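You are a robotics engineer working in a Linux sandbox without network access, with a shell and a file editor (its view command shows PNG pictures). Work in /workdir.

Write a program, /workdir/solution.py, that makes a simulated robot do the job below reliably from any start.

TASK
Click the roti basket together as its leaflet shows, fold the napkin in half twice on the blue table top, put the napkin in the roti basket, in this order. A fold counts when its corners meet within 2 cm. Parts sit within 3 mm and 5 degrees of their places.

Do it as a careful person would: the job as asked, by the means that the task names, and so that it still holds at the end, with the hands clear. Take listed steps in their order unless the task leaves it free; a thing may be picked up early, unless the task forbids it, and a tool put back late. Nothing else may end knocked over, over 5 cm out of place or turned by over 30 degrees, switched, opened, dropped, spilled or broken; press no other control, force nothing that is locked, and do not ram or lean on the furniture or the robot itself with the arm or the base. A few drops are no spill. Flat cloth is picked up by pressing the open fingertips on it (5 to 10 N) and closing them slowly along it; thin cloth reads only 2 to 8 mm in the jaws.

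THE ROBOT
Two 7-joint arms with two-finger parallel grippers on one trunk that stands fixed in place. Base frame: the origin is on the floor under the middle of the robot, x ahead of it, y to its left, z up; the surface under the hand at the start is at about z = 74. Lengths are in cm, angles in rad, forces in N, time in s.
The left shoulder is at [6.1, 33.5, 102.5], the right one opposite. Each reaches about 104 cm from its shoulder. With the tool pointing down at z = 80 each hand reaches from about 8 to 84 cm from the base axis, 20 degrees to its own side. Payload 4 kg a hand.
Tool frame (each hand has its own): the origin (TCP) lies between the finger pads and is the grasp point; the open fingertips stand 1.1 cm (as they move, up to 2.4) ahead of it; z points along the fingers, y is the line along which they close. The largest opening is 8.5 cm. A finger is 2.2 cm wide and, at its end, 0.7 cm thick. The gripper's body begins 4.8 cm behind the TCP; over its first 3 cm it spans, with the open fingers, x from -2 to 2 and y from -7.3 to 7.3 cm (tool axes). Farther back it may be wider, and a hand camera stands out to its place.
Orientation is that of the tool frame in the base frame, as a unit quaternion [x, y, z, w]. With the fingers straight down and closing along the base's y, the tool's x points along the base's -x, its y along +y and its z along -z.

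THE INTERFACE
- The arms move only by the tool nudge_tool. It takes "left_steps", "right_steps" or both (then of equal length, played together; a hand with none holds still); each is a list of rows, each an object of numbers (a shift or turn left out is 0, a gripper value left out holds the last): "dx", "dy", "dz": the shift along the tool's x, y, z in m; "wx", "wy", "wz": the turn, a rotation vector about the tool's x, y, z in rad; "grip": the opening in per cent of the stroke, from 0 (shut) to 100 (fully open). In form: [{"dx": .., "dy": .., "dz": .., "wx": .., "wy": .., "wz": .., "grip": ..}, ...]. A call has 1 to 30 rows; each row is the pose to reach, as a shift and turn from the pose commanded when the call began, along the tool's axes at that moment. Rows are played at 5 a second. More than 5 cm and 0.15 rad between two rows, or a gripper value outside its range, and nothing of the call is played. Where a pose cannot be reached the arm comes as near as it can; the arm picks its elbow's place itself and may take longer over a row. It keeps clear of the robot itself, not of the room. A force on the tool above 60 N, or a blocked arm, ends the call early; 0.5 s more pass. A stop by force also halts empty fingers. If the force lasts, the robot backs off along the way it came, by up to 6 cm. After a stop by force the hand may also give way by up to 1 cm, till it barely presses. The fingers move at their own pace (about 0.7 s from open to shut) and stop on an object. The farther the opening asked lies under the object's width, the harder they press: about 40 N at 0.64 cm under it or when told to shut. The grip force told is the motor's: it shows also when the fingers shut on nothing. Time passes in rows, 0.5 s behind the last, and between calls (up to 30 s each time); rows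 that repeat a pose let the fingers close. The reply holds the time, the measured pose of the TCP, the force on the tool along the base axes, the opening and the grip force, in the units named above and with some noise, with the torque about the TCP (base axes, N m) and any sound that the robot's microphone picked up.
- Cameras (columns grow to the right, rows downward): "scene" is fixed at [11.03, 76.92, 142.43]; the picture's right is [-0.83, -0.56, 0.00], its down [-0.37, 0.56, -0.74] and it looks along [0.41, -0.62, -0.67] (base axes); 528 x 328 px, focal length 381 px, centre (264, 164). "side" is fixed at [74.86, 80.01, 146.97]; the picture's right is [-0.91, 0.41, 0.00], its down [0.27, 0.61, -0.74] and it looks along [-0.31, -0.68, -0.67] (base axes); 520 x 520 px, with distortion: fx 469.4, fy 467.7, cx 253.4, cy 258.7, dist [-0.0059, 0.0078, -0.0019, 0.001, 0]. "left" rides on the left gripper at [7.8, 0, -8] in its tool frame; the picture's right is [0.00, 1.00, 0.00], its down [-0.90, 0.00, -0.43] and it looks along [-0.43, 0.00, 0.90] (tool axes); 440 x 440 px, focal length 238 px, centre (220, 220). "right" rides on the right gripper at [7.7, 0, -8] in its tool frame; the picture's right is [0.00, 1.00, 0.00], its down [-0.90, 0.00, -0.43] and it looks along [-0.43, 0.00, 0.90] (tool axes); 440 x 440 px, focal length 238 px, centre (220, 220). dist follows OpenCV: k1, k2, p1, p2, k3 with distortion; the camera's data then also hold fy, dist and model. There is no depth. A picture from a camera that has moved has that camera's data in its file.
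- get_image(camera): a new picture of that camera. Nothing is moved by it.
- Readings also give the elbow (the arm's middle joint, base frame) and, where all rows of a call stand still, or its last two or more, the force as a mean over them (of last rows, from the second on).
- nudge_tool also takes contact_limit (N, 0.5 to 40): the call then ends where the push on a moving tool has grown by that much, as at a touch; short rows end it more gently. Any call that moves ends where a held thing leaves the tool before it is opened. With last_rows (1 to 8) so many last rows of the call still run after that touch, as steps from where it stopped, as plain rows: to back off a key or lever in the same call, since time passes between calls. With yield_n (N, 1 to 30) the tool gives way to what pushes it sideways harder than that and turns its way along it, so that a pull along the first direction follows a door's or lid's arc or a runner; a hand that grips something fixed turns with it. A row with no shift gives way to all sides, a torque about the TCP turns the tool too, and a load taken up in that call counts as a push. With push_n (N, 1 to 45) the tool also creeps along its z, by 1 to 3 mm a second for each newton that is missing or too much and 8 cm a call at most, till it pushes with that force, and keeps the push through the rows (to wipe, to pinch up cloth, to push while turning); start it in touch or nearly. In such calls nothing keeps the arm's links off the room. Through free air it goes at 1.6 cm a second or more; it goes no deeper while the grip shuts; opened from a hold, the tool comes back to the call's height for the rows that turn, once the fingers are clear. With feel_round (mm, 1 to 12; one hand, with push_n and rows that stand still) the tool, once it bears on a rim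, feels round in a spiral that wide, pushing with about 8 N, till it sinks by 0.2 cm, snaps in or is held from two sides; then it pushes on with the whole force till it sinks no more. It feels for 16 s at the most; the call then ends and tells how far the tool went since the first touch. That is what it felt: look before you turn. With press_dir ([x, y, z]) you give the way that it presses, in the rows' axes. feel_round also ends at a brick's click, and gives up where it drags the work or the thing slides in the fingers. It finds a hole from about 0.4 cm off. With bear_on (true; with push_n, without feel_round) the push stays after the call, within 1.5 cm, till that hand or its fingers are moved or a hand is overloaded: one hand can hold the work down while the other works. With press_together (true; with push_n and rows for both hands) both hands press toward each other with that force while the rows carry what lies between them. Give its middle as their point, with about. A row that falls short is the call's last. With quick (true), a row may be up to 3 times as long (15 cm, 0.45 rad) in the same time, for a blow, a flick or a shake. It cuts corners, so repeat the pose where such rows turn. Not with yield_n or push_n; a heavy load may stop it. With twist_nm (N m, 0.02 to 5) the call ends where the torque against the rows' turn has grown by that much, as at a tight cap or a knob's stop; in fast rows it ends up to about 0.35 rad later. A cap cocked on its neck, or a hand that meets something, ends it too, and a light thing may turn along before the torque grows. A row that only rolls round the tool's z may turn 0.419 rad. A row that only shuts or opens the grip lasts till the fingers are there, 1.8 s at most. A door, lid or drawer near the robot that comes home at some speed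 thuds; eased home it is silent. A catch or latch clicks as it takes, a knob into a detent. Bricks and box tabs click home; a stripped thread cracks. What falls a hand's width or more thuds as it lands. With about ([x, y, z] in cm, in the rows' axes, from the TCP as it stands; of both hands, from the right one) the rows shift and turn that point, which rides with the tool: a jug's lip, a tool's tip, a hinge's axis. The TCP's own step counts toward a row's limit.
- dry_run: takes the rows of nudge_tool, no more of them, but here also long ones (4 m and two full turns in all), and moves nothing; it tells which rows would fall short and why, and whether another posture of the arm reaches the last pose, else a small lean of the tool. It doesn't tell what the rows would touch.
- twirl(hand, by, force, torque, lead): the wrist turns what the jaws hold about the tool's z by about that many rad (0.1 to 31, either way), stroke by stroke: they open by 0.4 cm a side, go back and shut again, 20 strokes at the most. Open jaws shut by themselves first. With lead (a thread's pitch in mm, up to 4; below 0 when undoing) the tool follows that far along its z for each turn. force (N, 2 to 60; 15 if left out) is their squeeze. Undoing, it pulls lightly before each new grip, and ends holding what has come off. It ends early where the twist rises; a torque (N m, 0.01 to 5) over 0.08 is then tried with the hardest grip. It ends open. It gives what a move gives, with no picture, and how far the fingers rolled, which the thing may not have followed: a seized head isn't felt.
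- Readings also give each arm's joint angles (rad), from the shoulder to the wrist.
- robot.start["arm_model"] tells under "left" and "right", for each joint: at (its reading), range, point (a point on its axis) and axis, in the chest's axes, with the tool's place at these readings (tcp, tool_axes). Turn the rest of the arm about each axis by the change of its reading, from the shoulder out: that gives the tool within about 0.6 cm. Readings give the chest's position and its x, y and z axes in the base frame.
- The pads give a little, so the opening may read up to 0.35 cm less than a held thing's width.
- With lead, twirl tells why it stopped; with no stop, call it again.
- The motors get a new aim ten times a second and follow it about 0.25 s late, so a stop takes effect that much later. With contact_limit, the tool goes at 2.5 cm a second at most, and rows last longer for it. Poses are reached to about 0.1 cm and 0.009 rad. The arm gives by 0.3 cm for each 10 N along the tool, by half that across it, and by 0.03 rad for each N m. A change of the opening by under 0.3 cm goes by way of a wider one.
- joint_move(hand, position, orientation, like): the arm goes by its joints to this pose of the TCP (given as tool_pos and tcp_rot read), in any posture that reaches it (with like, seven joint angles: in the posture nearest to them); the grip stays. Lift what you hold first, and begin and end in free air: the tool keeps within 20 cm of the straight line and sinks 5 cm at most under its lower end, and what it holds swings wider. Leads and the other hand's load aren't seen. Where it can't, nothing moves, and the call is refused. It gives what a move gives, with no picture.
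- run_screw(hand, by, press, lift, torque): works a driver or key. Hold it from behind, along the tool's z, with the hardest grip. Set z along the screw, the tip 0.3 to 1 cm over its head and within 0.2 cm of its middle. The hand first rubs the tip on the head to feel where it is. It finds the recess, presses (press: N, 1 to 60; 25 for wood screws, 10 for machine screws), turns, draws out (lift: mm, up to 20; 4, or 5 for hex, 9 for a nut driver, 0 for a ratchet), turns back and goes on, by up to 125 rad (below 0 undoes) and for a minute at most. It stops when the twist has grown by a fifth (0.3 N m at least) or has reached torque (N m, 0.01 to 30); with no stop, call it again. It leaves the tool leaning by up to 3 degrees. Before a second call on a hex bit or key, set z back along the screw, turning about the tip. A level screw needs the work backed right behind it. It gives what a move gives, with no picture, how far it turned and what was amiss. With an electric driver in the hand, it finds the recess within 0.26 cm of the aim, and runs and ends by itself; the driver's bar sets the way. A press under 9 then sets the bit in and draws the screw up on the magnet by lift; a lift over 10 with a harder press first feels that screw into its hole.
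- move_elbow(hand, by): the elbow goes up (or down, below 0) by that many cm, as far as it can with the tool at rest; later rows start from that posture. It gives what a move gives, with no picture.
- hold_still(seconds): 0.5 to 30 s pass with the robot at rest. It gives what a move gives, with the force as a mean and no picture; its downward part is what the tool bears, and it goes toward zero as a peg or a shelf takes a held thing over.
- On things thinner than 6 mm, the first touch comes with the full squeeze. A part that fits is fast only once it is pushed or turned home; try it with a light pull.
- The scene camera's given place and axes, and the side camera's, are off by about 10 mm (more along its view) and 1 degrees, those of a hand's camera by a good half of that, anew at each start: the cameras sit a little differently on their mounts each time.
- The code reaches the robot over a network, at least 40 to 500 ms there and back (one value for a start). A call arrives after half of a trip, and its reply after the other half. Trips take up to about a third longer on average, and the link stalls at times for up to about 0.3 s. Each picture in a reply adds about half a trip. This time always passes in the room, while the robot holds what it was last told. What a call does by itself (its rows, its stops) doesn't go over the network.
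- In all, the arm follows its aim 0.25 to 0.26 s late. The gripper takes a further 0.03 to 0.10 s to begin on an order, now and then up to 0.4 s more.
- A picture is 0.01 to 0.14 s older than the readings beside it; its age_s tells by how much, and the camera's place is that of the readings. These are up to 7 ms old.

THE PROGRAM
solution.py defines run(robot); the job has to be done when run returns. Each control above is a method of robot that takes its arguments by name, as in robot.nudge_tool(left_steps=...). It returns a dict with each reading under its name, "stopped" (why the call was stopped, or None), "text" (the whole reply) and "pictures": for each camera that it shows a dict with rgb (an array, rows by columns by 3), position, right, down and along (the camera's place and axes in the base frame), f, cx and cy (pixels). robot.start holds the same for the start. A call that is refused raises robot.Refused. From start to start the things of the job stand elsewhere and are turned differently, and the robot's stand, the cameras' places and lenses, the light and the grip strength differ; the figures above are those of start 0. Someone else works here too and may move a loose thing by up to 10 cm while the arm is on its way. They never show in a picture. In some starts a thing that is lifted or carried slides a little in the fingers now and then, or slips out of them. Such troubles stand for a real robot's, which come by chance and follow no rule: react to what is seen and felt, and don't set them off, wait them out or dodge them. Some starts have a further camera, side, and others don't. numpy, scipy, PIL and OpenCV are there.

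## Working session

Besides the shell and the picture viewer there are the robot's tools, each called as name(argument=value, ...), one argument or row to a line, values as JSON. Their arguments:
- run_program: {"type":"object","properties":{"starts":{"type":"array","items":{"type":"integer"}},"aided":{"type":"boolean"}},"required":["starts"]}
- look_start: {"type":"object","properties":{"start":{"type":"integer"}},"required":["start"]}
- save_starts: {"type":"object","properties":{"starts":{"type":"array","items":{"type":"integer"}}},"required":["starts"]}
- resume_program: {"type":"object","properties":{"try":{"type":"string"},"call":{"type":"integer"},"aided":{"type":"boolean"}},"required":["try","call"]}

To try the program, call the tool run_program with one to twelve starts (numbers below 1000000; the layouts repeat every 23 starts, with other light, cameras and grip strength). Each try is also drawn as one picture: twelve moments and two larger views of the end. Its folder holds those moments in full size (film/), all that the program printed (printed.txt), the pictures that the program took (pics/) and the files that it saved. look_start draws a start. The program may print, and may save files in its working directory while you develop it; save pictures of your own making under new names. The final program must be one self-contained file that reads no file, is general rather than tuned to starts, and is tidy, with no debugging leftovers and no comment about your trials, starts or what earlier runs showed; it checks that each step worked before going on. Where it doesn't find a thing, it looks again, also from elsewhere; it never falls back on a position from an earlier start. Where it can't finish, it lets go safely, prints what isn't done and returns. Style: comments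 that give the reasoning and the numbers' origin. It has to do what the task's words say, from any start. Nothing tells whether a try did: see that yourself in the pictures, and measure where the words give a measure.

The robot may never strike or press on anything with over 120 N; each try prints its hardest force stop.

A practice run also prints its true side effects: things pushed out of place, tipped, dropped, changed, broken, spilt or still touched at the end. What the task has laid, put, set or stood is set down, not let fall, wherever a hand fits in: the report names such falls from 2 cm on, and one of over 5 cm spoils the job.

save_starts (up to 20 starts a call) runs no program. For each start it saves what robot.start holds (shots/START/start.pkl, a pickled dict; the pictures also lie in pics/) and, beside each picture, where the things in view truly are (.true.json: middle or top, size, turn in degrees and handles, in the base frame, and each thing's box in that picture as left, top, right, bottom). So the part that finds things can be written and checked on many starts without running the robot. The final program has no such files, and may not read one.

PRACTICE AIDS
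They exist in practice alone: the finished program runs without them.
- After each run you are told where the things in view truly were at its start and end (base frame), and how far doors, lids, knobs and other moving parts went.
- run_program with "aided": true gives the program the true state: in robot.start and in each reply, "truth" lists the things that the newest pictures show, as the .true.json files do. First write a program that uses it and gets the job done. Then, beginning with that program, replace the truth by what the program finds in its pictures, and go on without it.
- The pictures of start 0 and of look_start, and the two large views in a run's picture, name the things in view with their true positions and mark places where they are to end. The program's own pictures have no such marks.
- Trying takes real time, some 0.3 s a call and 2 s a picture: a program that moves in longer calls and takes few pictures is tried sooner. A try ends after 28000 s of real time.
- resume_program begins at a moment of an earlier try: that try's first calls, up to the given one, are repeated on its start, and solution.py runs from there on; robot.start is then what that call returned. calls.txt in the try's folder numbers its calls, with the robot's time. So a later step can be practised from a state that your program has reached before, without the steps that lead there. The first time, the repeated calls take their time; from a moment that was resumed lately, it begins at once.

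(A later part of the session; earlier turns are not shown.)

```bash
cd /workdir; sed -n 1,300p p4_basket.py
```

```text
# ------------------------------------------------------------------ assembly

# How a part is handled; lengths are measured in pictures and by touch.
# seats: its places in the basket's frame.
# tips: where the fingertips hold it, over its origin.
# width: what the opening then reads; gape: the opening on the way to it.
# entry: how far over its seat it first can touch the basket.
# carry: the height at which it passes over all that is on the table by then.
# pitches, rolls: leans of the tool along and across it that still hold it well.
Part = namedtuple("Part", "shape seats tips width gape entry carry pitches rolls")

# In the leaflet's order. A grid is held by its fin and only laid in; trims
# and handles snap in.
GRIDS = Part(GRID, [flat(x, 0, 90, 1.2) for x in (-5.05, 5.05)],
             0.2, 0.4, 2.4, 4.1, 81.8, (0, -12, 12), (0,))
TRIMS = Part(TRIM, [flat(0, y, 0, 5.0) for y in (-10.13, 10.13)],
             -1.05, 1.2, 2.4, 1.0, 82.0, (0, -10, 10, 20, 30), (0, -10, 10, -20, 20))
HANDLES = Part(HANDLE, [flat(x, 0, 90, 8.1) for x in (-10.9, 10.9)],
               -1.1, 1.0, 2.8, 1.4, 88.5, (0, -15, 15, -25, 25, -35, 35),
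               (0, -15, 15, -25, 25, -35, 35))
# A handle that has fallen on its side is taken across both legs.
LYING_HANDLES = Part(LYING, [], -0.5, 7.35, STROKE, 0, 85.0, (0, -15, 15, -30, 30), (0,))
# Its usual frame in that of the lying one; its collars lift the legs by 3 degrees.
RIGHTED = Pose([-2.15, 0, -0.1], turn([0, 1, 0], -3) @ [[0, 0, -1], [-1, 0, 0], [0, 1, 0]])

# take, hold: the tool in the part's frame as it comes to it and as it holds it.
# goal: the part's pose in the base frame; seat: None for a stop on the table.
Plan = namedtuple("Plan", "cost hand take hold goal seat")
AWKWARD = 2.0   # a plan that costs more is near the end of reach, or near a thing


def grasps(part):
    """The ways to hold a part, as (cost, take, hold)."""
    for side, pitch, roll in itertools.product((0, 180), part.pitches, part.rolls):
        # A camera that hangs low looks along the part and misses a slide.
        cost = (abs(pitch) + abs(roll)) / 40 + max(0, -pitch - 15) / 25
        rolled = turn([1, 0, 0], roll)
        if part is HANDLES:
            hold = Pose([0, 0, 0], rolled @ down(side, pitch)).backed(TIP + part.tips)
            yield cost, hold, hold
            continue
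        # A leaning finger's corner is lower than the middle of its tip.
        tips = (part.tips + 1.1 * abs(np.sin(np.radians(pitch)))) * UP
        if part is LYING_HANDLES:
            tips[0] = -0.5  # clear of the collars
        hold = Pose(tips, down(side, pitch)).backed(tip_ahead(part.width))
        # Rolled fingers tip a trim over its lower edge as they close.
        foot = flat(0, 0, 0, -part.shape.rest)
        take = foot @ Pose([0, 0, 0], rolled) @ foot.inverse() @ hold
        yield cost, take if roll else hold, hold


def hands_over(plan):
    """Whether a lying handle is held so that the right hand can get at its bar."""
    return plan.hand == "left" and np.allclose(plan.hold.R, down(0))


class Assembly:
    """Puts the basket together."""

    def __init__(self, scene):
        self.scene, self.arms = scene, scene.arms
        self.tried_holder = False

    # Planning

    def effort(self, hand, poses, points=None, skip=()):
        """The cost of having the hand at these poses; `points` on the tool
        have to be clear of the things at the first."""
        strain = max(self.arms.strain(hand, pose) for pose in poses)
        across = poses[0].p[1] * (1 if hand == "right" else -1)
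        cost = strain ** 2 + 20 * max(0, strain - 0.85) + max(0, across - 15) / 50
        if points is not None and cost < 6 * AWKWARD:
            cost += 5 * max(0, 0.7 - self.scene.room(poses[0], points, skip))
        return cost

    def swing(self, hand, hold, start, goal, step=3.5):
        """Tool poses that carry a thing level from start to goal. Of the two
        ways round it takes the one that is easier on the wrist."""
        short, ways = wrap(goal.yaw - start.yaw), []
        for angle in (short, short - np.copysign(360, short)):
            count = int(max(distance(start, goal) / step, abs(angle) / (2 * step))) + 1
            poses = [Pose(start.p + f * (goal.p - start.p), turn(UP, f * angle) @ start.R) @ hold
                     for f in np.arange(1, count + 1) / count]
            ways.append((self.effort(hand, poses) + abs(angle) / 600, poses))
        return min(ways, key=lambda way: way[0])

    def lift(self, part, pose):
        """The shifts that take a part up from the table. A grid that may have
        the napkin's edge on it is drawn out from under it first."""
        napkin, out = self.scene.loose[NAPKIN][0], np.zeros(3)
        on_table = pose.p[2] < TABLE + GRID.rest + 0.1 and not isinstance(pose, Rough)
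        if part.shape is GRID and on_table and overlap(GRID, pose, NAPKIN, napkin, 0.3):
            out[1] = np.copysign(4, pose.p[1] - napkin.p[1])
        return [2 * UP, 2 * UP + out, (part.carry - pose.p[2]) * UP + out]

    def takes(self, part, pose, rolled=True):
        """Plans that end with the part in the hand."""
        body, lifted, plans = gripper(part.gape), self.lift(part, pose)[-1], []
        for hand, (cost, take, hold) in itertools.product(HANDS, grasps(part)):
            if rolled or take is hold:
                tool = pose @ take
                cost += self.effort(hand, [tool, tool.shifted(lifted)], body, (pose, HOLDER))
                plans.append(Plan(cost, hand, take, hold, None, None))
        return sorted(plans, key=lambda plan: plan.cost)

    def extend(self, part, pose, plans, seat):
        """The best of the plans, led on to a seat."""
        basket, body, options = self.scene.basket, gripper(part.gape), []
        for plan, flip in itertools.product(plans, (0, 180)):
            goal = basket @ seat @ flat(0, 0, flip, 0)
            tool = goal @ plan.hold
            poses = [tool, tool.backed(4.5), tool.shifted((part.carry - goal.p[2]) * UP),
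                     tool.shifted(self.aside(part, goal, plan.hold))]
            cost = self.effort(plan.hand, poses, body[body[:, 2] < -4], (pose,))
            options.append(plan._replace(cost=plan.cost + cost, goal=goal, seat=seat))
        options.sort(key=lambda plan: plan.cost)
        return min((plan._replace(cost=plan.cost + self.swing(
            plan.hand, plan.hold, pose, plan.goal, 12)[0] / 2) for plan in options[:8]),
            key=lambda plan: plan.cost)

    def stopover(self, part, pose, seats):
        """A plan to a free spot from which the part can be put in directly."""
        scene, shape = self.scene, part.shape
        upright = [hold for cost, _, hold in grasps(part) if cost == 0]
        first = [plan for plan in self.takes(part, pose) if plan.cost < 6 * AWKWARD][:4]
        spots = []
        for x, y, yaw in itertools.product(range(4, 45, 2), range(-54, 40, 2), range(0, 180, 30)):
            spot = flat(scene.near_edge + x, y, yaw, TABLE + shape.rest)
            corners = spot.point(shape.box)
            if corners[:, 0].min() < scene.near_edge + 2.5 or distance(spot, pose) > 45:
                continue
            # A trim is taken too low to be set on the cloth; a grid is not.
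            cloth = overlap(shape, spot, NAPKIN, scene.loose[NAPKIN][0], 1)
            if cloth and part is TRIMS or any(
                    overlap(shape, spot, other, at, 3 if part is TRIMS else 1)
                    for other, at in scene.things() if other is not NAPKIN and at is not pose):
                continue
            reach = min(self.effort("right", [spot @ hold]) for hold in upright)
            spots.append((reach + (cloth > 0) + cloth / 200 + distance(spot, pose) / 60,
                          spot.shifted(0.15 * (cloth > 0) * UP)))
        plans = []
        for cost, spot in sorted(spots, key=lambda s: s[0])[:15]:
            second = self.takes(part, spot, rolled=False)
            cost += min(self.extend(part, spot, second, seat).cost for seat in seats)
            for plan, flip in itertools.product(first, (0, 180)):
                goal = spot @ flat(0, 0, flip, 0)
                more = self.effort(plan.hand, [goal @ plan.hold], gripper(part.gape), (pose,))
                more += self.swing(plan.hand, plan.hold, pose, goal, 12)[0] / 2
                plans.append(plan._replace(cost=plan.cost + cost + more, goal=goal))
        return min(plans, key=lambda plan: plan.cost, default=None)

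    def choose(self, part, seats):
        """The next part and its plan. A fallen one or else the one nearest to the
        basket goes first, as it is most in the way, to a seat that leaves the
        other a good one."""
        poses = sorted(self.scene.loose[part.shape],
                       key=lambda p: (not isinstance(p, Rough), distance(p, self.scene.basket)))
        table = []
        for pose in poses:
            takes = self.takes(part, pose, rolled=False)
            table.append([self.extend(part, pose, takes, seat) for seat in seats])
        order = min(itertools.permutations(range(len(seats))), key=lambda order: sum(
            min(row[k].cost, np.inf if part is HANDLES else 4 * AWKWARD)
            for row, k in zip(table, order)))
        plan = table[0][order[0]]
        if plan.cost > AWKWARD and part is not HANDLES:
            stop = self.stopover(part, poses[0], seats)
            if stop and stop.cost + 0.5 < plan.cost:
                plan = stop
        return poses[0], plan

    def choose_lying(self):
        """A lying handle and the plan that brings it between the hands, legs to
        the left. There it is set down unless it is held for handing over."""
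        scene, part = self.scene, LYING_HANDLES
        pose = scene.loose[LYING][0]
        spot = Rough([48, scene.basket.p[1] + 30, TABLE + LYING.rest + 0.1], turn(UP, 90))
        plans = [plan._replace(goal=spot, cost=plan.cost + self.swing(
            plan.hand, plan.hold, pose, spot, 12)[0] / 2) for plan in self.takes(part, pose)]
        return pose, min(plans, key=lambda plan: plan.cost - 1.5 * AWKWARD * hands_over(plan))

    # Handling

    def approach(self, hand, shape, pose, take, gape):
        """Brings the open fingers round a thing, looking twice on the way.
        Returns its pose, or None if it has been moved and needs a new plan."""
        arms, scene = self.arms, self.scene
        arms.travel(hand, (pose @ take).backed(8), STROKE)
        for find, leeway, backs in ((scene.locate, 3, (4, 2.2)), (scene.refine, 0.6, (1.8,))):
            seen = find(scene.hide_seated(scene.look(hand)), shape, pose)
            if distance(seen, pose) > leeway or abs(wrap(seen.yaw - pose.yaw)) > 5 * leeway:
                return None
            pose = seen
            if not arms.move(hand, *((pose @ take).backed(back) for back in backs),
                             step=1, grip=gape, contact_limit=6):
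                break
        else:
            arms.move(hand, pose @ take, step=0.3, contact_limit=3)
        if np.linalg.norm(arms.pose(hand).p - (pose @ take).p) > 0.6:
            raise Mishap(f"the fingers were stopped short of a {shape.name}")
        return pose

    def feel_for(self, part, pose, plan):
        """The same for a fallen part. Its height is the least sure, so the fingers
        go on till they touch what it lies on, or a grid's plate."""
        arms, hand, tool = self.arms, plan.hand, pose @ plan.take
        gape = part.gape + 1.8 * (part is GRIDS)    # it may be one row of holes off
        stretch = tip_ahead(part.width) - tip_ahead(gape)   # as they close
        beyond = 0 if part is HANDLES else 0.6 + stretch
        arms.travel(hand, tool.backed(8), gape)
        if arms.move(hand, tool.backed(1.8), step=1, contact_limit=6):
            arms.move(hand, tool.backed(-beyond), step=0.2, contact_limit=2)
        if tool.local(arms.pose(hand).p)[2] < (-1.4 if part is TRIMS else -0.8):
            raise Mishap(f"the fingers were stopped short of a {part.shape.name}")
        if beyond:
            arms.go(hand, arms.pose(hand).backed(0.15 + stretch))
        return pose

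    def check_hold(self, hand, shape, width):
        if self.arms.opening(hand) < width - 0.22:
            raise Mishap(f"the fingers have no hold of the {shape.name}")

    def close_on(self, hand, shape, width):
        self.arms.grip([hand], 0)
        if abs(self.arms.opening(hand) - width) > 0.22:
            raise Mishap(f"the fingers missed the {shape.name}")

    def pick(self, part, pose, plan):
        """Closes the fingers on the part. Returns its pose in the camera's frame."""
        arms, scene, hand = self.arms, self.scene, plan.hand
        if plan.take is not plan.hold:
            # The lower of two rolled fingers meets the table first, and it
            # rises as they close.
            arms.grip([hand], part.width + 0.5)
            arms.move(hand, pose @ plan.take, step=0.2, contact_limit=2)
        if arms.reply["stopped"]:
            arms.go(hand, arms.pose(hand).shifted(0.1 * UP))
        self.close_on(hand, part.shape, part.width)
        scene.forget(pose)
        view = scene.look(hand)
        seen = view.tool @ plan.hold.inverse()
        if plan.take is plan.hold and not isinstance(pose, Rough):
            tilt = 2.0 if part is HANDLES else 0.1   # it has play in its holder
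            seen = fit(view, part.shape, pose, [0.3, 0.3, 0.03, tilt, 0.1, 3])[0]
        return view.camera.inverse() @ seen

    def lowered(self, part, hold, tools):
        """The same way, but only 2.5 cm over the table where nothing stands near,
        so that a part that slips does not fall far. The basket gets a wide berth,
        as it may have been moved."""
        scene, shape = self.scene, part.shape
        underside = spread(*(np.linspace(-half, half, 2 + int(half)) for half in shape.half), -shape.rest)
        points = np.vstack([gripper(part.width), hold.inverse().point(underside)])
        drop = (part.carry - shape.rest - TABLE - 2.5) * UP
        free = [scene.clearance(tool.shifted(-drop).point(points)) > 1.2 and np.linalg.norm(
            (tool.point(points) - scene.basket.p)[:, :2], axis=1).min() > 19 for tool in tools]
        return [tool.shifted(-drop * (0.5 * all(free[max(0, k - 1):k + 2]) + 0.5 * all(free[max(0, k - 2):k + 3])))
                for k, tool in enumerate(tools)]

    def carry(self, part, plan, start, goal):
        """Lifts the held part and takes it over the things to above the goal."""
        arms, hand = self.arms, plan.hand
        *first, last = self.lift(part, start)
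        tool = arms.pose(hand)
        arms.go(hand, *map(tool.shifted, first), step=0.5)
        # It turns only where it has room in front of the leaflet.
        x, y, z = start.p + last
        start = flat(min(x, self.scene.near_edge + 33), y, start.yaw, z)
        way = self.swing(hand, plan.hold, start, Pose(at_height(goal.p, z), goal.R))[1]
        way = self.lowered(part, plan.hold, [tool.shifted(last), start @ plan.hold, *way])
        if not arms.move(hand, *way):
            if arms.reply["stopped"]:
                arms.fail(hand)
            arms.travel(hand, way[-1])

    def set_down(self, part, plan):
        """From above the plan's goal on the table."""
        arms, hand, tool = self.arms, plan.hand, plan.goal @ plan.hold
        self.check_hold(hand, part.shape, part.width)
        arms.go(hand, tool.shifted(1.8 * UP), step=2)
        arms.move(hand, tool.shifted(0.05 * UP), step=0.2, contact_limit=2)
        self.scene.loose[part.shape].append(plan.goal)
        self.arms.let_go(hand, part.gape)

    def hand_over(self, giving, seats):
        """The left hand tips a lying handle's bar up, and the right one takes it.
        Each leans by 45 degrees. Returns what the right hand goes on with."""
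        arms, scene = self.arms, self.scene
        if scene.loose[HANDLE]:
            needed = self.choose(HANDLES, seats)[1].seat
            seats = [seat for seat in seats if seat is not needed]
        tipped = giving.goal.shifted(4.5 * UP) @ Pose([0, 0, 0], turn([0, 1, 0], 45))
        arms.go("left", tipped @ giving.hold, step=1)
        self.check_hold("left", LYING, LYING_HANDLES.width)
        pose = arms.pose("left") @ giving.hold.inverse() @ RIGHTED
        pose = Rough(pose.p, pose.R)
        plans = [Plan(0, "right", hold, hold, None, None)
```

```bash
cd /workdir; sed -n 300,580p p4_basket.py; cat S F L t59.py t60.py
```

```text
        plans = [Plan(0, "right", hold, hold, None, None)
                 for cost, _, hold in grasps(HANDLES) if cost == 0]
        plan = min((self.extend(HANDLES, pose, plans, seat) for seat in seats),
                   key=lambda plan: plan.cost)
        try:
            held = self.pick(HANDLES, self.feel_for(HANDLES, pose, plan), plan)
        except Mishap:
            self.arms.let_go("right", HANDLES.gape)
            raise
        self.arms.let_go("left", STROKE)
        scene.park("left")
        return pose, plan, held

    def aside(self, part, goal, hold):
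        """From a seat to where the camera sees the held part against the plain
        table, 3 cm outside the wall. A grid's holes show against anything; it
        comes down nearer to the middle, where only its ends are near a wall."""
        rise = (part.entry + 0.7) * UP
        out = unit(at_height(goal.p - self.scene.basket.p, 0))
        if part is GRIDS:
            return rise - 0.5 * out
        if part is TRIMS:
            # This brings the next wall into view, which tells the place along the trim.
            rise += 3 * heading((goal @ hold).yaw)
        camera = (goal @ hold).point(CAMERA) + rise
        sights = goal.p + rise - camera - np.outer((0, part.shape.rest), UP)
        behind = camera + sights * (TABLE - camera[2]) / sights[:, 2:]
        return rise + out * np.clip(3 - min((behind - goal.p) @ out), 0, 8)

    def measure_held(self, view, part, guesses, margin):
        """The part's pose in the camera's frame. It may have slid along the pads,
        but that is believed only if the support is then better by `margin`."""
        axes, fits = view.tool.R, []
        roll = 2.0 if part is HANDLES else 0.3   # a round bar rolls in the pads
        for held in guesses:
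            pose, support = fit(view, part.shape, view.camera @ held,
                                [0.05, 0.03, 0.05, roll, 0.5, 0.3], axes, (4, 2))
            fits.append((support + margin, pose))
        for x, z in np.multiply(CROSS + [(-2, 0), (2, 0)], (0.7, 0.6)):
            start = (view.camera @ guesses[-1]).shifted(axes @ [x, 0, z])
            fits.append(fit(view, part.shape, start, [0.5, 0.03, 0.5, 2 * roll, 5, 0.5], axes)[::-1])
        return view.camera.inverse() @ max(fits, key=lambda f: f[0])[1]

    def aim(self, view, part, held, seat, find):
        """The tool's pose that seats the held part. Part and basket are taken
        in the same picture, so errors of the arm and the camera drop out."""
        scene, pose = self.scene, view.camera @ held
        scene.hide_seated(view).hide(part.shape.bodies, pose)
        goal = aligned(find(view, BASKET, scene.basket) @ seat, pose)
        return goal @ pose.inverse() @ view.tool

    def find_basket(self, part, plan, held, tool):
        """Looks for a basket that has been moved, past the part in the hand.
        From far up a grid would hide all of it."""
        for up, side in ((1.5, 0), (5, 0), (5, 7), (5, -7), (14, 12), (14, -12)):
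            goal = tool.shifted(up * UP + side * heading(tool.yaw + 90))
            if self.effort(plan.hand, [goal], gripper(part.width)) > AWKWARD and side:
                continue
            self.arms.move(plan.hand, Pose(at_height(self.arms.pose(plan.hand).p, goal.p[2]), goal.R), goal)
            if self.arms.reply["stopped"]:
                self.arms.fail(plan.hand)
            try:
                return self.aim(self.scene.look(plan.hand), part, held, plan.seat, self.scene.locate)
            except Mishap:
                pass
        raise Trouble("the basket is not to be seen")

    def insert(self, part, plan, held):
        """From above the seat; measures anew after each try that is blocked."""
        arms, scene, hand = self.arms, self.scene, plan.hand
        guesses = [held]
        for attempt in range(8):
            goal = aligned(scene.basket @ plan.seat, plan.goal)
            aside = self.aside(part, goal, plan.hold)
            arms.go(hand, (goal @ plan.hold).shifted(aside), step=2)
            self.check_hold(hand, part.shape, part.width)
            view = scene.look(hand)
            held = self.measure_held(view, part, guesses, 0.04 if attempt % 2 else 0.15)
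            guesses = [guesses[0], held]
            try:
                tool = self.aim(view, part, held, plan.seat, scene.refine)
                over = aside if part is GRIDS else (part.entry + 0.6) * UP
                arms.go(hand, tool.shifted(over), step=2)
                # A trim or handle now hides the wall that it is to go on.
                find = scene.refine if part is GRIDS else scene.confirm
                tool = self.aim(scene.look(hand), part, held, plan.seat, find)
            except Mishap:
                if arms.reply["stopped"]:
                    raise
                self.find_basket(part, plan, held, view.tool)
                continue
            out = unit(at_height(goal.p - scene.basket.p, 0))
            if self.seat(hand, part, tool, over, out, attempt):
                scene.seated.append((part.shape, plan.seat))
                return self.arms.let_go(hand, part.gape)
            back = at_height(over, 0.3)
            arms.go(hand, arms.pose(hand).shifted(back), tool.shifted(over), step=0.4)
        raise Trouble(f"a {part.shape.name} does not go into its place")

    def seat(self, hand, part, tool, over, out, attempt):
        """Lowers the part by touch. Returns whether it is home."""
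        arms, snaps = self.arms, self.arms.snaps

        def short():
            if arms.snaps == snaps:
                if "left the tool" in (arms.reply["stopped"] or ""):
                    arms.fail(hand)
                self.check_hold(hand, part.shape, part.width)
            return arms.pose(hand).p[2] - tool.p[2]

        def lower(*shifts, limit=3):
            arms.move(hand, *map(tool.shifted, shifts), step=0.17, contact_limit=limit)
            return short()

        if part is GRIDS:
            # Between the wall and the rib in the middle it has only 0.3 cm of
            # play, so it is laid against the wall first; the basket may slide.
            if lower(over - 0.2 * UP, at_height(over, 1.0)) > 1.3:
                return False
            arms.go(hand, tool.shifted(0.8 * UP + 0.45 * out), step=0.25)
            return lower(0.7 * UP + 0.28 * out, -0.1 * UP + 0.28 * out) < 0.2
        if lower(over - 0.2 * UP, -0.1 * UP) > 0.4 and arms.snaps == snaps:
            # It stands on an edge. A plain push would twist it out of the pads.
            arms.nudge(**{hand + "_steps": [{}] * 4}, push_n=10, feel_round=min(3 + attempt, 5),
                       press_dir=(-UP @ tool.R).tolist())
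        if short() < 0.4 and arms.snaps == snaps:
            # It snaps at under 10 N, for which the arm gives 0.3 cm.
            lower(arms.pose(hand).p - tool.p - 0.6 * UP, limit=14)
        if arms.snaps == snaps:
            arms.nudge(**{hand + "_steps": [{}]})   # a late snap is told with the next call
        return arms.snaps > snaps

    def bring(self, part, pose, plan, seats):
        """Takes a part to the plan's goal."""
        self.scene.clear_way_for(plan.hand)
        if isinstance(pose, Rough):
            self.feel_for(part, pose, plan)
        else:
            pose = self.approach(plan.hand, part.shape, pose, plan.take, part.gape)
            if pose is None:
                return
        held = self.pick(part, pose, plan)
        if not plan.seat:
            self.carry(part, plan, pose, plan.goal)
            if part is not LYING_HANDLES or not hands_over(plan):
                return self.set_down(part, plan)
            part, (pose, plan, held) = HANDLES, self.hand_over(plan, seats)
        self.carry(part, plan, pose, plan.goal.shifted(self.aside(part, plan.goal, plan.hold)))
        self.insert(part, plan, held)

    def press_home(self, hand, part, seat):
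        """A part that slipped right over its seat may have dropped into it. Shut
        fingertips feel for its top, and snap it in if it is low enough."""
        arms, scene = self.arms, self.scene
        scene.locate(scene.hide_seated(scene.look_down(hand, scene.basket.p, 27)),
                     BASKET, scene.basket)
        top = (scene.basket @ seat).shifted(part.shape.top * UP)
        tool = min((tips_at(top.p, down(top.yaw + side, lean))
                    for side in (0, 90, 180, 270) for lean in (0, 15, -15)),
                   key=lambda tool: self.effort(hand, [tool]) + tool.R[2, 2])
        arms.travel(hand, tool.shifted(3 * UP), 0)
        arms.move(hand, tool.shifted(-0.1 * UP), step=0.17, contact_limit=3)
        if arms.reply["stopped"] and arms.pose(hand).p[2] < tool.p[2] + 0.7:
            arms.move(hand, tool.shifted(-0.5 * UP), step=0.17, contact_limit=14)
        arms.go(hand, tool.shifted(5 * UP), step=1.5)
        if arms.snaps > sum(shape is not GRID for shape, _ in scene.seated):
            scene.seated.append((part.shape, seat))
            return True
        return False

    def recover(self, part, origin, seats):
        """Finds a part that was missed at `origin` or lost on the way from it."""
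        scene, arms = self.scene, self.arms
        hand = min(HANDS, key=lambda hand: arms.pose(hand).p[2])
        last = arms.pose(hand).point([0, 0, TIP])
        for each in HANDS[::-1]:
            arms.put_down(each)
        for seat in seats if part is not GRIDS else ():
            over = np.linalg.norm((scene.basket @ seat).local(last)[:2]) < 2
            if over and self.press_home(hand, part, seat):
                return
        # It lands up to 20 cm before the place where the hand comes to a stop.
        way = origin.p - last
        places = [last + way * min(1, 7 / np.linalg.norm(way)), last + way / 2, origin.p]
        shape = FALLEN[part.shape]
        pose = scene.find_fallen(shape, [*places, scene.basket.p])
        if pose:
            scene.loose[LYING if shape is LYING else part.shape].append(pose)
        elif part is HANDLES and not self.tried_holder:
            # It may have dropped back into the holder, where it stands upright.
            self.tried_holder = True
            free = [slot for slot in scene.slots()
                    if all(distance(slot, other) > 2 for other in scene.loose[HANDLE])]
            scene.loose[HANDLE].append(min(free, key=lambda slot: distance(slot, origin)))
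        else:
            raise Trouble(f"a {shape.name} is nowhere to be seen")

    def install(self, part):
        """Brings both parts of a kind to their seats."""
        scene = self.scene
        for _ in range(14):
            taken = [seat for _, seat in scene.seated]
            seats = [seat for seat in part.seats if seat not in taken]
            if not seats:
                return
            if scene.loose[LYING]:
                handled, (pose, plan) = LYING_HANDLES, self.choose_lying()
            else:
                handled, (pose, plan) = part, self.choose(part, seats)
            shape = handled.shape
            outside = pose.p[2] < TABLE + shape.rest + 0.6 and distance(pose, scene.basket) > 10
            if plan.cost > 2.5 * AWKWARD and outside and overlap(shape, pose, BASKET, scene.basket, 4):
                self.move_basket(self.spot_with_room())
                continue
            if plan.cost > 6 * AWKWARD:
                raise Trouble(f"a {shape.name} is out of reach")
            others = [other for other in scene.loose[part.shape] if other is not pose]
            try:
                self.bring(handled, pose, plan, seats)
            except Mishap as mishap:
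                print(f"{mishap}; looking again")
                scene.loose[part.shape], scene.loose[LYING] = others, []
                self.recover(part, pose, seats)
        raise Trouble(f"the {part.shape.name}s could not be put in")

    def spot_with_room(self):
        """A place near the basket's that leaves room for fingers all round it."""
        scene = self.scene

        def crowding(spot):
            x, y, _ = spot.point(BASKET.box).min(0)
            cost = 50 * (max(0, scene.near_edge + 1 - x) + max(0, scene.right_end + 4 - y))
            for shape, pose in scene.things():
                if pose in scene.loose[shape] and shape is not BASKET:
                    cost += 20 * overlap(shape, pose, BASKET, spot, 1)
                    cost += overlap(shape, pose, BASKET, spot, 5) * (shape is not NAPKIN)
            return cost + distance(spot, scene.basket)

        return min((scene.basket.shifted(cm * heading(way))
                    for cm in (4, 7) for way in range(0, 360, 30)), key=crowding)

    def move_basket(self, goal):
        """The right hand takes the basket by the middle of a wall with sockets,
        0.5 cm over the grids, and carries it just clear of the table."""
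        arms, scene, hand = self.arms, self.scene, "right"
        scene.clear_way_for(hand)
        for _ in range(5):
            options = []
            for wall, side, lean, flip in itertools.product(
                    (-10.1, 10.1), (90, -90), (0, 12, -12), (0, 180)):
                hold = tips_at([wall, 0, 1.7 + abs(lean) / 50], down(side, lean))
                end = goal @ flat(0, 0, flip, 0)
                cost = self.effort(hand, [scene.basket @ hold], gripper(3.2), (BASKET, GRID, TRIM))
                cost += self.swing(hand, hold, scene.basket, end, 12)[0] + abs(lean) / 20
                options.append((cost + (flip > 0) * 9 * (goal.R == scene.basket.R).all(), hold, end))
            _, hold, end = min(options, key=lambda option: option[0])
            try:
                start = self.approach(hand, BASKET, scene.basket, hold, 3.2)
                if start is None:
                    continue
                self.close_on(hand, BASKET, 0.3)
                # It turns 3 cm farther from the napkin, which its corners would sweep.
                berth = 3 * (abs(wrap(end.yaw - start.yaw)) > 15)
                wide = end.shifted([0, -berth, 1.4])
                away = start.shifted([0, min(0, wide.p[1] - start.p[1]) * (berth > 0), 1.4])
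                arms.go(hand, start.shifted(1.4 * UP) @ hold, step=0.4)
                arms.go(hand, away @ hold, *self.swing(hand, hold, away, wide, 2)[1],
                        end.shifted(1.4 * UP) @ hold, step=2)
                arms.move(hand, end @ hold, step=0.3, contact_limit=6)
                scene.loose[BASKET] = [end]
                self.arms.let_go(hand, 3.2)
                arms.go(hand, (end @ hold).backed(9), grip=STROKE)
                if distance(scene.locate(scene.hide_seated(scene.look(hand)), BASKET, end), end) < 2:
                    return
            except Mishap as mishap:
                print(f"{mishap}; looking again")
                self.arms.let_go(hand, 3.2)
                scene.survey({BASKET: 1})
                scene.clear_way_for(hand)
        raise Trouble("the basket could not be moved")
#!/bin/sh
# S RUN [starts]: cloth summary
r=$1; shift; [ -z "$1" ] && set -- $(ls -d runs/${r}_start* | sed 's/.*start//' | sort -n)
for s in "$@"; do echo "# $s $(grep -h '^VAR' runs/${r}_start$s/log.txt | tr -d "'{}") $(grep -h '^NAP pinch' runs/${r}_start$s/log.txt | head -1 | sed 's/.*top/top/; s/\(d \[[ 0-9.]\{11\}\).*op/\1] op/')"; grep -h '^FAIL\|^ST\|^TR\|looking again' runs/${r}_start$s/log.txt | sed 's/ z \[.*\] / /; s/ op .*//; s/  */ /g' | cut -c1-100; done
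#!/bin/sh
# F RUN starts: recovery summary
r=$1; shift; [ -z "$1" ] && set -- $(ls -d runs/${r}_start* | sed 's/.*start//' | sort -n)
for s in "$@"; do echo "# $s"; grep -h '^FAIL\|^FORCED\|looking again\|^== lying\|fallen3\|RES.*NO\|felt\|^Stopped' runs/${r}_start$s/log.txt | sed 's/np.float64//g; s/; looking again//; s/  */ /g' | cut -c1-${W:-120} | head -${N:-30}; done
#!/bin/sh
r=$1; shift
for s in "$@"; do echo "#### $s"; sed 's/np.float64//g; s/stopped in row/S/; s/ \[\]$//' runs/${r}_start$s/log.txt | grep -v '^  File\|^    [a-z~^]\|^Trace' | cut -c1-${W:-170}; done
import glob,re,sys,numpy as np
np.set_printoptions(precision=1,suppress=True,linewidth=220,sign=' ')
r=sys.argv[1]; only=sys.argv[2:]
for f in sorted(glob.glob(f'runs/{r}_start*/log.txt'),key=lambda f:int(f.split('start')[1].split('/')[0])):
    s=f.split('start')[1].split('/')[0]
    if only and s not in only: continue
    L=[l for l in open(f).read().splitlines() if l.startswith('NAP')]
    k=[i for i,l in enumerate(L) if l.startswith('NAP fold1')]
    if not k: continue
    print('#',s)
    for l in L[k[0]:]:
        c=np.array(eval(re.search(r'\[\[.*?\]\]',l).group()))
        print(l.split()[1].ljust(6),'A',c[0],'B-A',c[1]-c[0],'C-A',c[2]-c[0],'D-A',c[3]-c[0],'max %.1f'%max(np.linalg.norm(x-y) for x in c for y in c),l.split('op')[-1])
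import glob,re,sys,numpy as np
np.set_printoptions(precision=1,suppress=True,linewidth=220,sign=' ')
R=[]
for r in sys.argv[1:]:
  for f in glob.glob(f'runs/{r}_start*/log.txt'):
    s=int(f.split('start')[1].split('/')[0].split('_')[0])
    L=open(f).read().splitlines(); g=lambda tag:[np.array(eval(re.search(r'\[\[.*?\]\]',l).group())) for l in L if l.startswith('NAP '+tag)]
    f1,f2=g('fold1'),g('fold2')
    if not f2: continue
    a,b=f1[0],f2[0]; t=np.array([-1,1,0])/2**.5; rr=np.array([1,1,0])/2**.5
    k=[i for i,l in enumerate(L) if l.startswith('NAP fold1')][0]
    c=[np.array(eval(re.search(r'\[\[.*?\]\]',l).group())) for l in L[k:] if l.startswith('NAP carry')][0]
    ops=[l.split('op')[-1] for l in L if l.startswith('NAP pinch')][0]
    top=[l.split('top')[1].split()[0] for l in L if l.startswith(('NAP pinch','NAP fold'))][:3]
    n=[l for l in L if l.startswith('== napkin')][-1]; v=[np.array(x.split(),float) for x in re.findall(r'\[(.*?)\]',n)]
    yaw=np.degrees(np.arctan2(*(v[1]-v[2])[1::-1]))-90
    R.append((s%23,r,f"{s%23:2d} {r} {s:3d} yaw {yaw:4.1f} at {v[0][:2]} f1 D-A {(a[3]-a[0])[:2]} C-B {(a[2]-a[1])[:2]} | tCB {(c[2]-c[1])@t:4.1f} {(b[2]-b[1])@t:4.1f} tBA {(c[1]-c[0])@t:4.1f} {(b[1]-b[0])@t:4.1f} rBA {(b[1]-b[0])@rr:4.1f} max {max(np.linalg.norm(x-y) for x in b for y in b):.1f} top {' '.join(top)}{ops}"))
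for x in sorted(R): print(x[2])
```

```bash
cd /workdir; ./S 049 | cut -c1-90 | head -120; ls runs | cut -c1-3 | uniq -c | tail -6
```

```text
# 3 VAR H: 11, skew: -35 top 75.6 d [26.71 26.91] op [0.17, 0.14]
a grid is not where it was; looking again
ST flat max 0.8 t [-0.3 0.4 0.5] r [-0.4 -0.2 -0.7] top 76.5
TR 18 max 0.8 t [-0.3 0.3 0.4] r [-0.5 -0.1 -0.7] az 109 L 14.3
TR 11 max 0.8 t [-0.4 0.2 0.3] r [-0.5 -0.1 -0.7] az 105 L 15.2
TR 6 max 0.8 t [0.2 0.5 0.3] r [-0.7 -0.3 -0.7] az 101 L 16.6
TR 0 max 1.1 t [0.9 0.8 0.9] r [-0.5 -0.4 -0.3] az 107 L 10.5
TR -4 max 1.6 t [0.8 0.7 0.7] r [-1. -1. -0.4] az 104 L 15.2
TR -8 max 0.9 t [0.7 0.8 0.7] r [-0.5 -0.3 -0.6] az 100 L 16.0
ST end max 0.9 t [0.7 0.8 0.8] r [-0.4 -0.1 -0.5] top 79.2
# 6 VAR H: 11, skew: -35 top 75.5 d [26.4  26.7 ] op [0.17, 0.19]
ST flat max 1.0 t [-0. 0.9 0.6] r [-0.5 -0.2 -0.7] top 76.4
TR 18 max 1.0 t [-0.1 0.7 0.4] r [-0.8 -0.2 -0.7] az 106 L 13.8
TR 11 max 0.9 t [-0.2 0.6 0.4] r [-0.8 -0.4 -0.7] az 105 L 15.1
TR 6 max 1.0 t [-0.2 0.7 0.4] r [-0.6 -0.4 -0.7] az 102 L 16.5
TR 0 max 0.9 t [0.1 0.7 0.7] r [-0.2 -0.3 -0.3] az 107 L 10.9
TR -4 max 0.9 t [-0.3 0.6 0.6] r [-0.7 -0.3 -0.5] az 103 L 15.2
TR -8 max 0.9 t [-0.1 0.7 0.6] r [-0.7 -0.3 -0.7] az 99 L 16.0
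ST end max 0.9 t [-0. 0.7 0.7] r [-0.7 -0.2 -0.6] top 79.0
# 7 VAR H: 9.5, skew: -25 top 75.6 d [26.34 27.34] op [0.21, 0.19]
it slipped out of the fingers; looking again
FAIL not found: grid
it slipped out of the fingers; looking again
FAIL not found: trim
ST flat max 1.0 t [0. 1. 0.5] r [-0.3 -0.1 -0.7] top 76.3
TR 18 max 1.0 t [-0.1 0.9 0.4] r [-0.7 -0.3 -0.8] az 118 L 14.4
TR 11 max 1.0 t [-0.1 0.8 0.4] r [-0.8 -0.4 -0.7] az 119 L 14.7
TR 6 max 0.9 t [-0. 0.8 0.3] r [-0.7 -0.4 -0.7] az 114 L 16.2
TR 0 max 1.1 t [0.3 0.9 0.4] r [-0.3 -0.3 -0.2] az 113 L 10.2
TR -4 max 1.4 t [0.3 0.9 0.6] r [-0.4 -0.3 -0.2] az 110 L 15.0
TR -8 max 1.1 t [0.3 1. 0.4] r [-0.5 -0.4 -0.6] az 111 L 16.3
ST end max 1.4 t [0.2 0.9 0.3] r [-0.4 -0.2 -0.5] top 79.0
# 8 VAR H: 12.5, skew: -25 top 75.6 d [26.45 26.95] op [0.2, 0.18]
ST flat max 1.0 t [0. 0.9 0.4] r [-0.4 -0. -0.8] top 76.3
TR 18 max 0.9 t [0.2 0.9 0.4] r [-0.4 -0.1 -0.7] az 120 L 14.0
TR 11 max 0.9 t [0.2 0.9 0.4] r [-0.3 -0. -0.7] az 123 L 14.7
TR 6 max 1.7 t [1. 1.7 0.4] r [-0.5 -0.4 -0.6] az 118 L 16.4
TR 0 max 1.9 t [1.1 1.8 0.5] r [-0.3 -0.3 -0.1] az 118 L 10.9
TR -4 max 2.3 t [0.9 1.6 0.4] r [-0.9 -1. -0.3] az 112 L 14.5
TR -8 max 1.6 t [1.1 1.6 0.5] r [-0.2 -0.1 -0.5] az 109 L 15.7
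ST end max 1.6 t [1.1 1.6 0.5] r [-0. 0.1 -0.4] top 78.9
# 9 VAR H: 11, skew: -15 top 75.6 d [26.61 26.71] op [0.19, 0.21]
ST flat max 1.2 t [-0.6 0.2 0.6] r [-0.8 -0.3 -0.7] top 76.8
TR 18 max 1.3 t [-0.8 -0.1 0.4] r [-1. -0.5 -0.7] az 117 L 14.0
TR 11 max 1.3 t [-0.8 -0.2 0.4] r [-0.9 -0.5 -0.7] az 119 L 14.6
TR 6 max 1.3 t [-0. 0.4 0.5] r [-1.3 -0.7 -0.7] az 117 L 16.5
TR 0 max 1.1 t [0.7 1.1 1. ] r [-0.3 -0.2 -0.2] az 118 L 10.3
TR -4 max 1.1 t [0.5 0.9 0.8] r [-0.5 -0.3 -0.2] az 117 L 14.7
TR -8 max 1.4 t [0.5 0.9 0.7] r [-1.2 -0.8 -0.7] az 114 L 16.5
ST end max 1.4 t [0.6 0.9 0.8] r [-1.2 -0.8 -0.6] top 79.4
# 11 VAR H: 11, skew: -35 top 75.6 d [26.68 26.87] op [0.19, 0.19]
ST flat max 1.2 t [-0.7 -0. 0.5] r [-0.7 -0.5 -0.8] top 76.5
TR 18 max 1.3 t [-0.8 -0.3 0.4] r [-0.8 -0.5 -0.8] az 104 L 14.5
TR 11 max 1.3 t [-0.4 0.1 0.4] r [-1.2 -0.7 -0.8] az 101 L 15.7
TR 6 max 1.6 t [0.2 0.7 0.4] r [-1.5 -1.3 -0.9] az 95 L 17.6
TR 0 max 1.6 t [1. 1.4 1. ] r [-0.6 -0.7 -0.5] az 100 L 11.9
TR -4 max 1.6 t [0.7 1.2 0.8] r [-1.3 -1. -0.7] az 97 L 16.6
TR -8 max 1.8 t [0.8 1.3 0.9] r [-1.5 -1.1 -0.8] az 94 L 17.2
ST end max 1.7 t [0.8 1.3 0.9] r [-1.3 -1. -0.8] top 78.0
# 12  
it slipped out of the fingers; looking again
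it slipped out of the fingers; looking again
a grid is not where it was; looking again
a grid is not where it was; looking again
the fingers missed a grid; looking again
the fingers missed a grid; looking again
the fingers were stopped short of a grid; looking again
a grid is not where it was; looking again
a grid is not where it was; looking again
a grid is not where it was; looking again
the fingers were stopped short of a grid; looking again
the fingers missed a grid; looking again
FAIL the grids could not be put in
FAIL a trim does not go into its place
FAIL the napkin does not lie flat
# 14 VAR H: 9.5, skew: -25 top 75.5 d [26.62 27.32] op [0.13, 0.15]
ST flat max 1.7 t [0.5 1.6 0.5] r [-0.4 -0.2 -0.7] top 76.1
TR 18 max 1.7 t [0.6 1.7 0.5] r [-0.5 -0.3 -0.7] az 120 L 14.2
TR 11 max 1.6 t [0.6 1.5 0.5] r [-0.4 -0.3 -0.7] az 120 L 14.3
TR 6 max 1.6 t [0.7 1.5 0.4] r [-0.6 -0.5 -0.8] az 119 L 16.1
TR 0 max 2.1 t [1.2 2. 0.6] r [-0.7 -0.5 -0.8] az 118 L 14.1
TR -4 max 2.2 t [1.3 2. 0.6] r [-0.5 -0.6 -0.1] az 116 L 13.8
TR -8 max 2.1 t [1.4 2. 0.6] r [-0.4 -0.4 -0.6] az 114 L 16.2
ST end max 2.0 t [1.2 2. 0.7] r [-0.3 -0.1 -0.5] top 79.2
# 15 VAR H: 12.5, skew: -25 top 75.6 d [26.62 26.92] op [0.2, 0.2]
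ST flat max 1.0 t [-0.3 0.4 0.5] r [-0.5 -0.3 -0.8] top 76.3
TR 18 max 0.9 t [-0.2 0.4 0.5] r [-0.7 -0.4 -0.8] az 111 L 14.2
TR 11 max 0.9 t [0.1 0.6 0.5] r [-0.8 -0.5 -0.8] az 117 L 14.9
TR 6 max 1.3 t [0.5 1.1 0.5] r [-0.8 -0.7 -0.7] az 110 L 16.6
TR 0 max 1.0 t [0.3 0.7 0.8] r [-0.2 -0.4 -0.4] az 103 L 11.9
TR -4 max 0.8 t [0.2 0.7 0.6] r [-0.5 -0.3 -0.6] az 104 L 15.8
TR -8 max 0.8 t [0.3 0.8 0.6] r [-0.4 -0.2 -0.5] az 103 L 16.1
ST end max 0.8 t [0.3 0.8 0.6] r [-0.3 -0.2 -0.4] top 79.1
# 16 VAR H: 9.5, skew: -25 top 75.6 d [26.67 26.55] op [0.21, 0.19]
ST flat max 2.3 t [0.4 1.9 0.4] r [-1.2 0.5 -0.7] top 76.7
TR 18 max 1.9 t [0.2 1.8 0.3] r [-1.3 -0.2 -0.8] az 96 L 14.2
TR 11 max 2.1 t [0.5 2.1 0.3] r [-1.4 -0.4 -0.9] az 98 L 15.3
TR 6 max 2.4 t [0.7 2.2 0.2] r [-1.5 -0.8 -0.8] az 98 L 16.7
TR 0 max 3.0 t [1.7 2.5 0.7] r [-1. -1.4 -0.4] az 98 L 11.9
TR -4 max 2.7 t [1.3 2.7 0.5] r [-1.6 -0.7 -0.8] az 100 L 16.3
TR -8 max 2.8 t [1.5 2.7 0.7] r [-1.7 -0.6 -0.8] az 98 L 16.8
ST end max 2.8 t [1.5 2.8 0.7] r [-1.5 -0.4 -0.8] top 78.4
# 20 VAR H: 12.5, skew: -25 top 75.6 d [26.62 27.32] op [0.2, 0.21]
ST flat max 1.4 t [0.2 1.4 0.4] r [-0.3 -0. -0.7] top 76.1
TR 18 max 1.2 t [0.1 1.2 0.4] r [-0.4 0. -0.7] az 121 L 13.8
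TR 11 max 1.3 t [0.1 1.3 0.4] r [-0.3 0. -0.7] az 129 L 14.6
TR 6 max 1.6 t [0.5 1.6 0.4] r [-0.3 -0.2 -0.6] az 121 L 16.3
TR 0 max 1.9 t [0.7 1.8 0.4] r [-0.1 -0.3 -0.1] az 119 L 10.6
TR -4 max 1.9 t [0.7 1.7 0.3] r [-0.2 -0.6 -0.3] az 115 L 13.8
TR -8 max 1.7 t [0.6 1.6 0.3] r [-0.1 -0.2 -0.6] az 110 L 15.9
ST end max 1.7 t [0.4 1.7 0.4] r [-0.1 -0. -0.6] top 79.1
# 22 VAR H: 11, skew: -15 top 75.6 d [26.5  27.31] op [0.21, 0.21]
ST flat max 1.2 t [-0.1 1. 0.6] r [-0.6 -0.3 -0.7] top 76.3
TR 18 max 1.0 t [-0.2 0.8 0.4] r [-0.7 -0.5 -0.7] az 121 L 14.0
TR 11 max 1.0 t [-0.1 0.7 0.4] r [-0.7 -0.6 -0.8] az 123 L 14.3
TR 6 max 1.6 t [0.3 1.2 0.4] r [-1. -1. -0.8] az 126 L 16.3
TR 0 max 1.6 t [0.6 1.6 0.3] r [-0. 0. -0.] az 131 L 10.0
TR -4 max 1.8 t [0.7 1.8 0.5] r [-0.1 -0.1 -0.1] az 126 L 13.6
TR -8 max 1.8 t [0.7 1.6 0.4] r [-0.6 -0.9 -0.6] az 123 L 16.3
ST end max 1.7 t [0.5 1.6 0.4] r [-0.6 -0.7 -0.5] top 79.4
     12 047
     12 048
     12 049
     12 050
     12 051
     12 052
```

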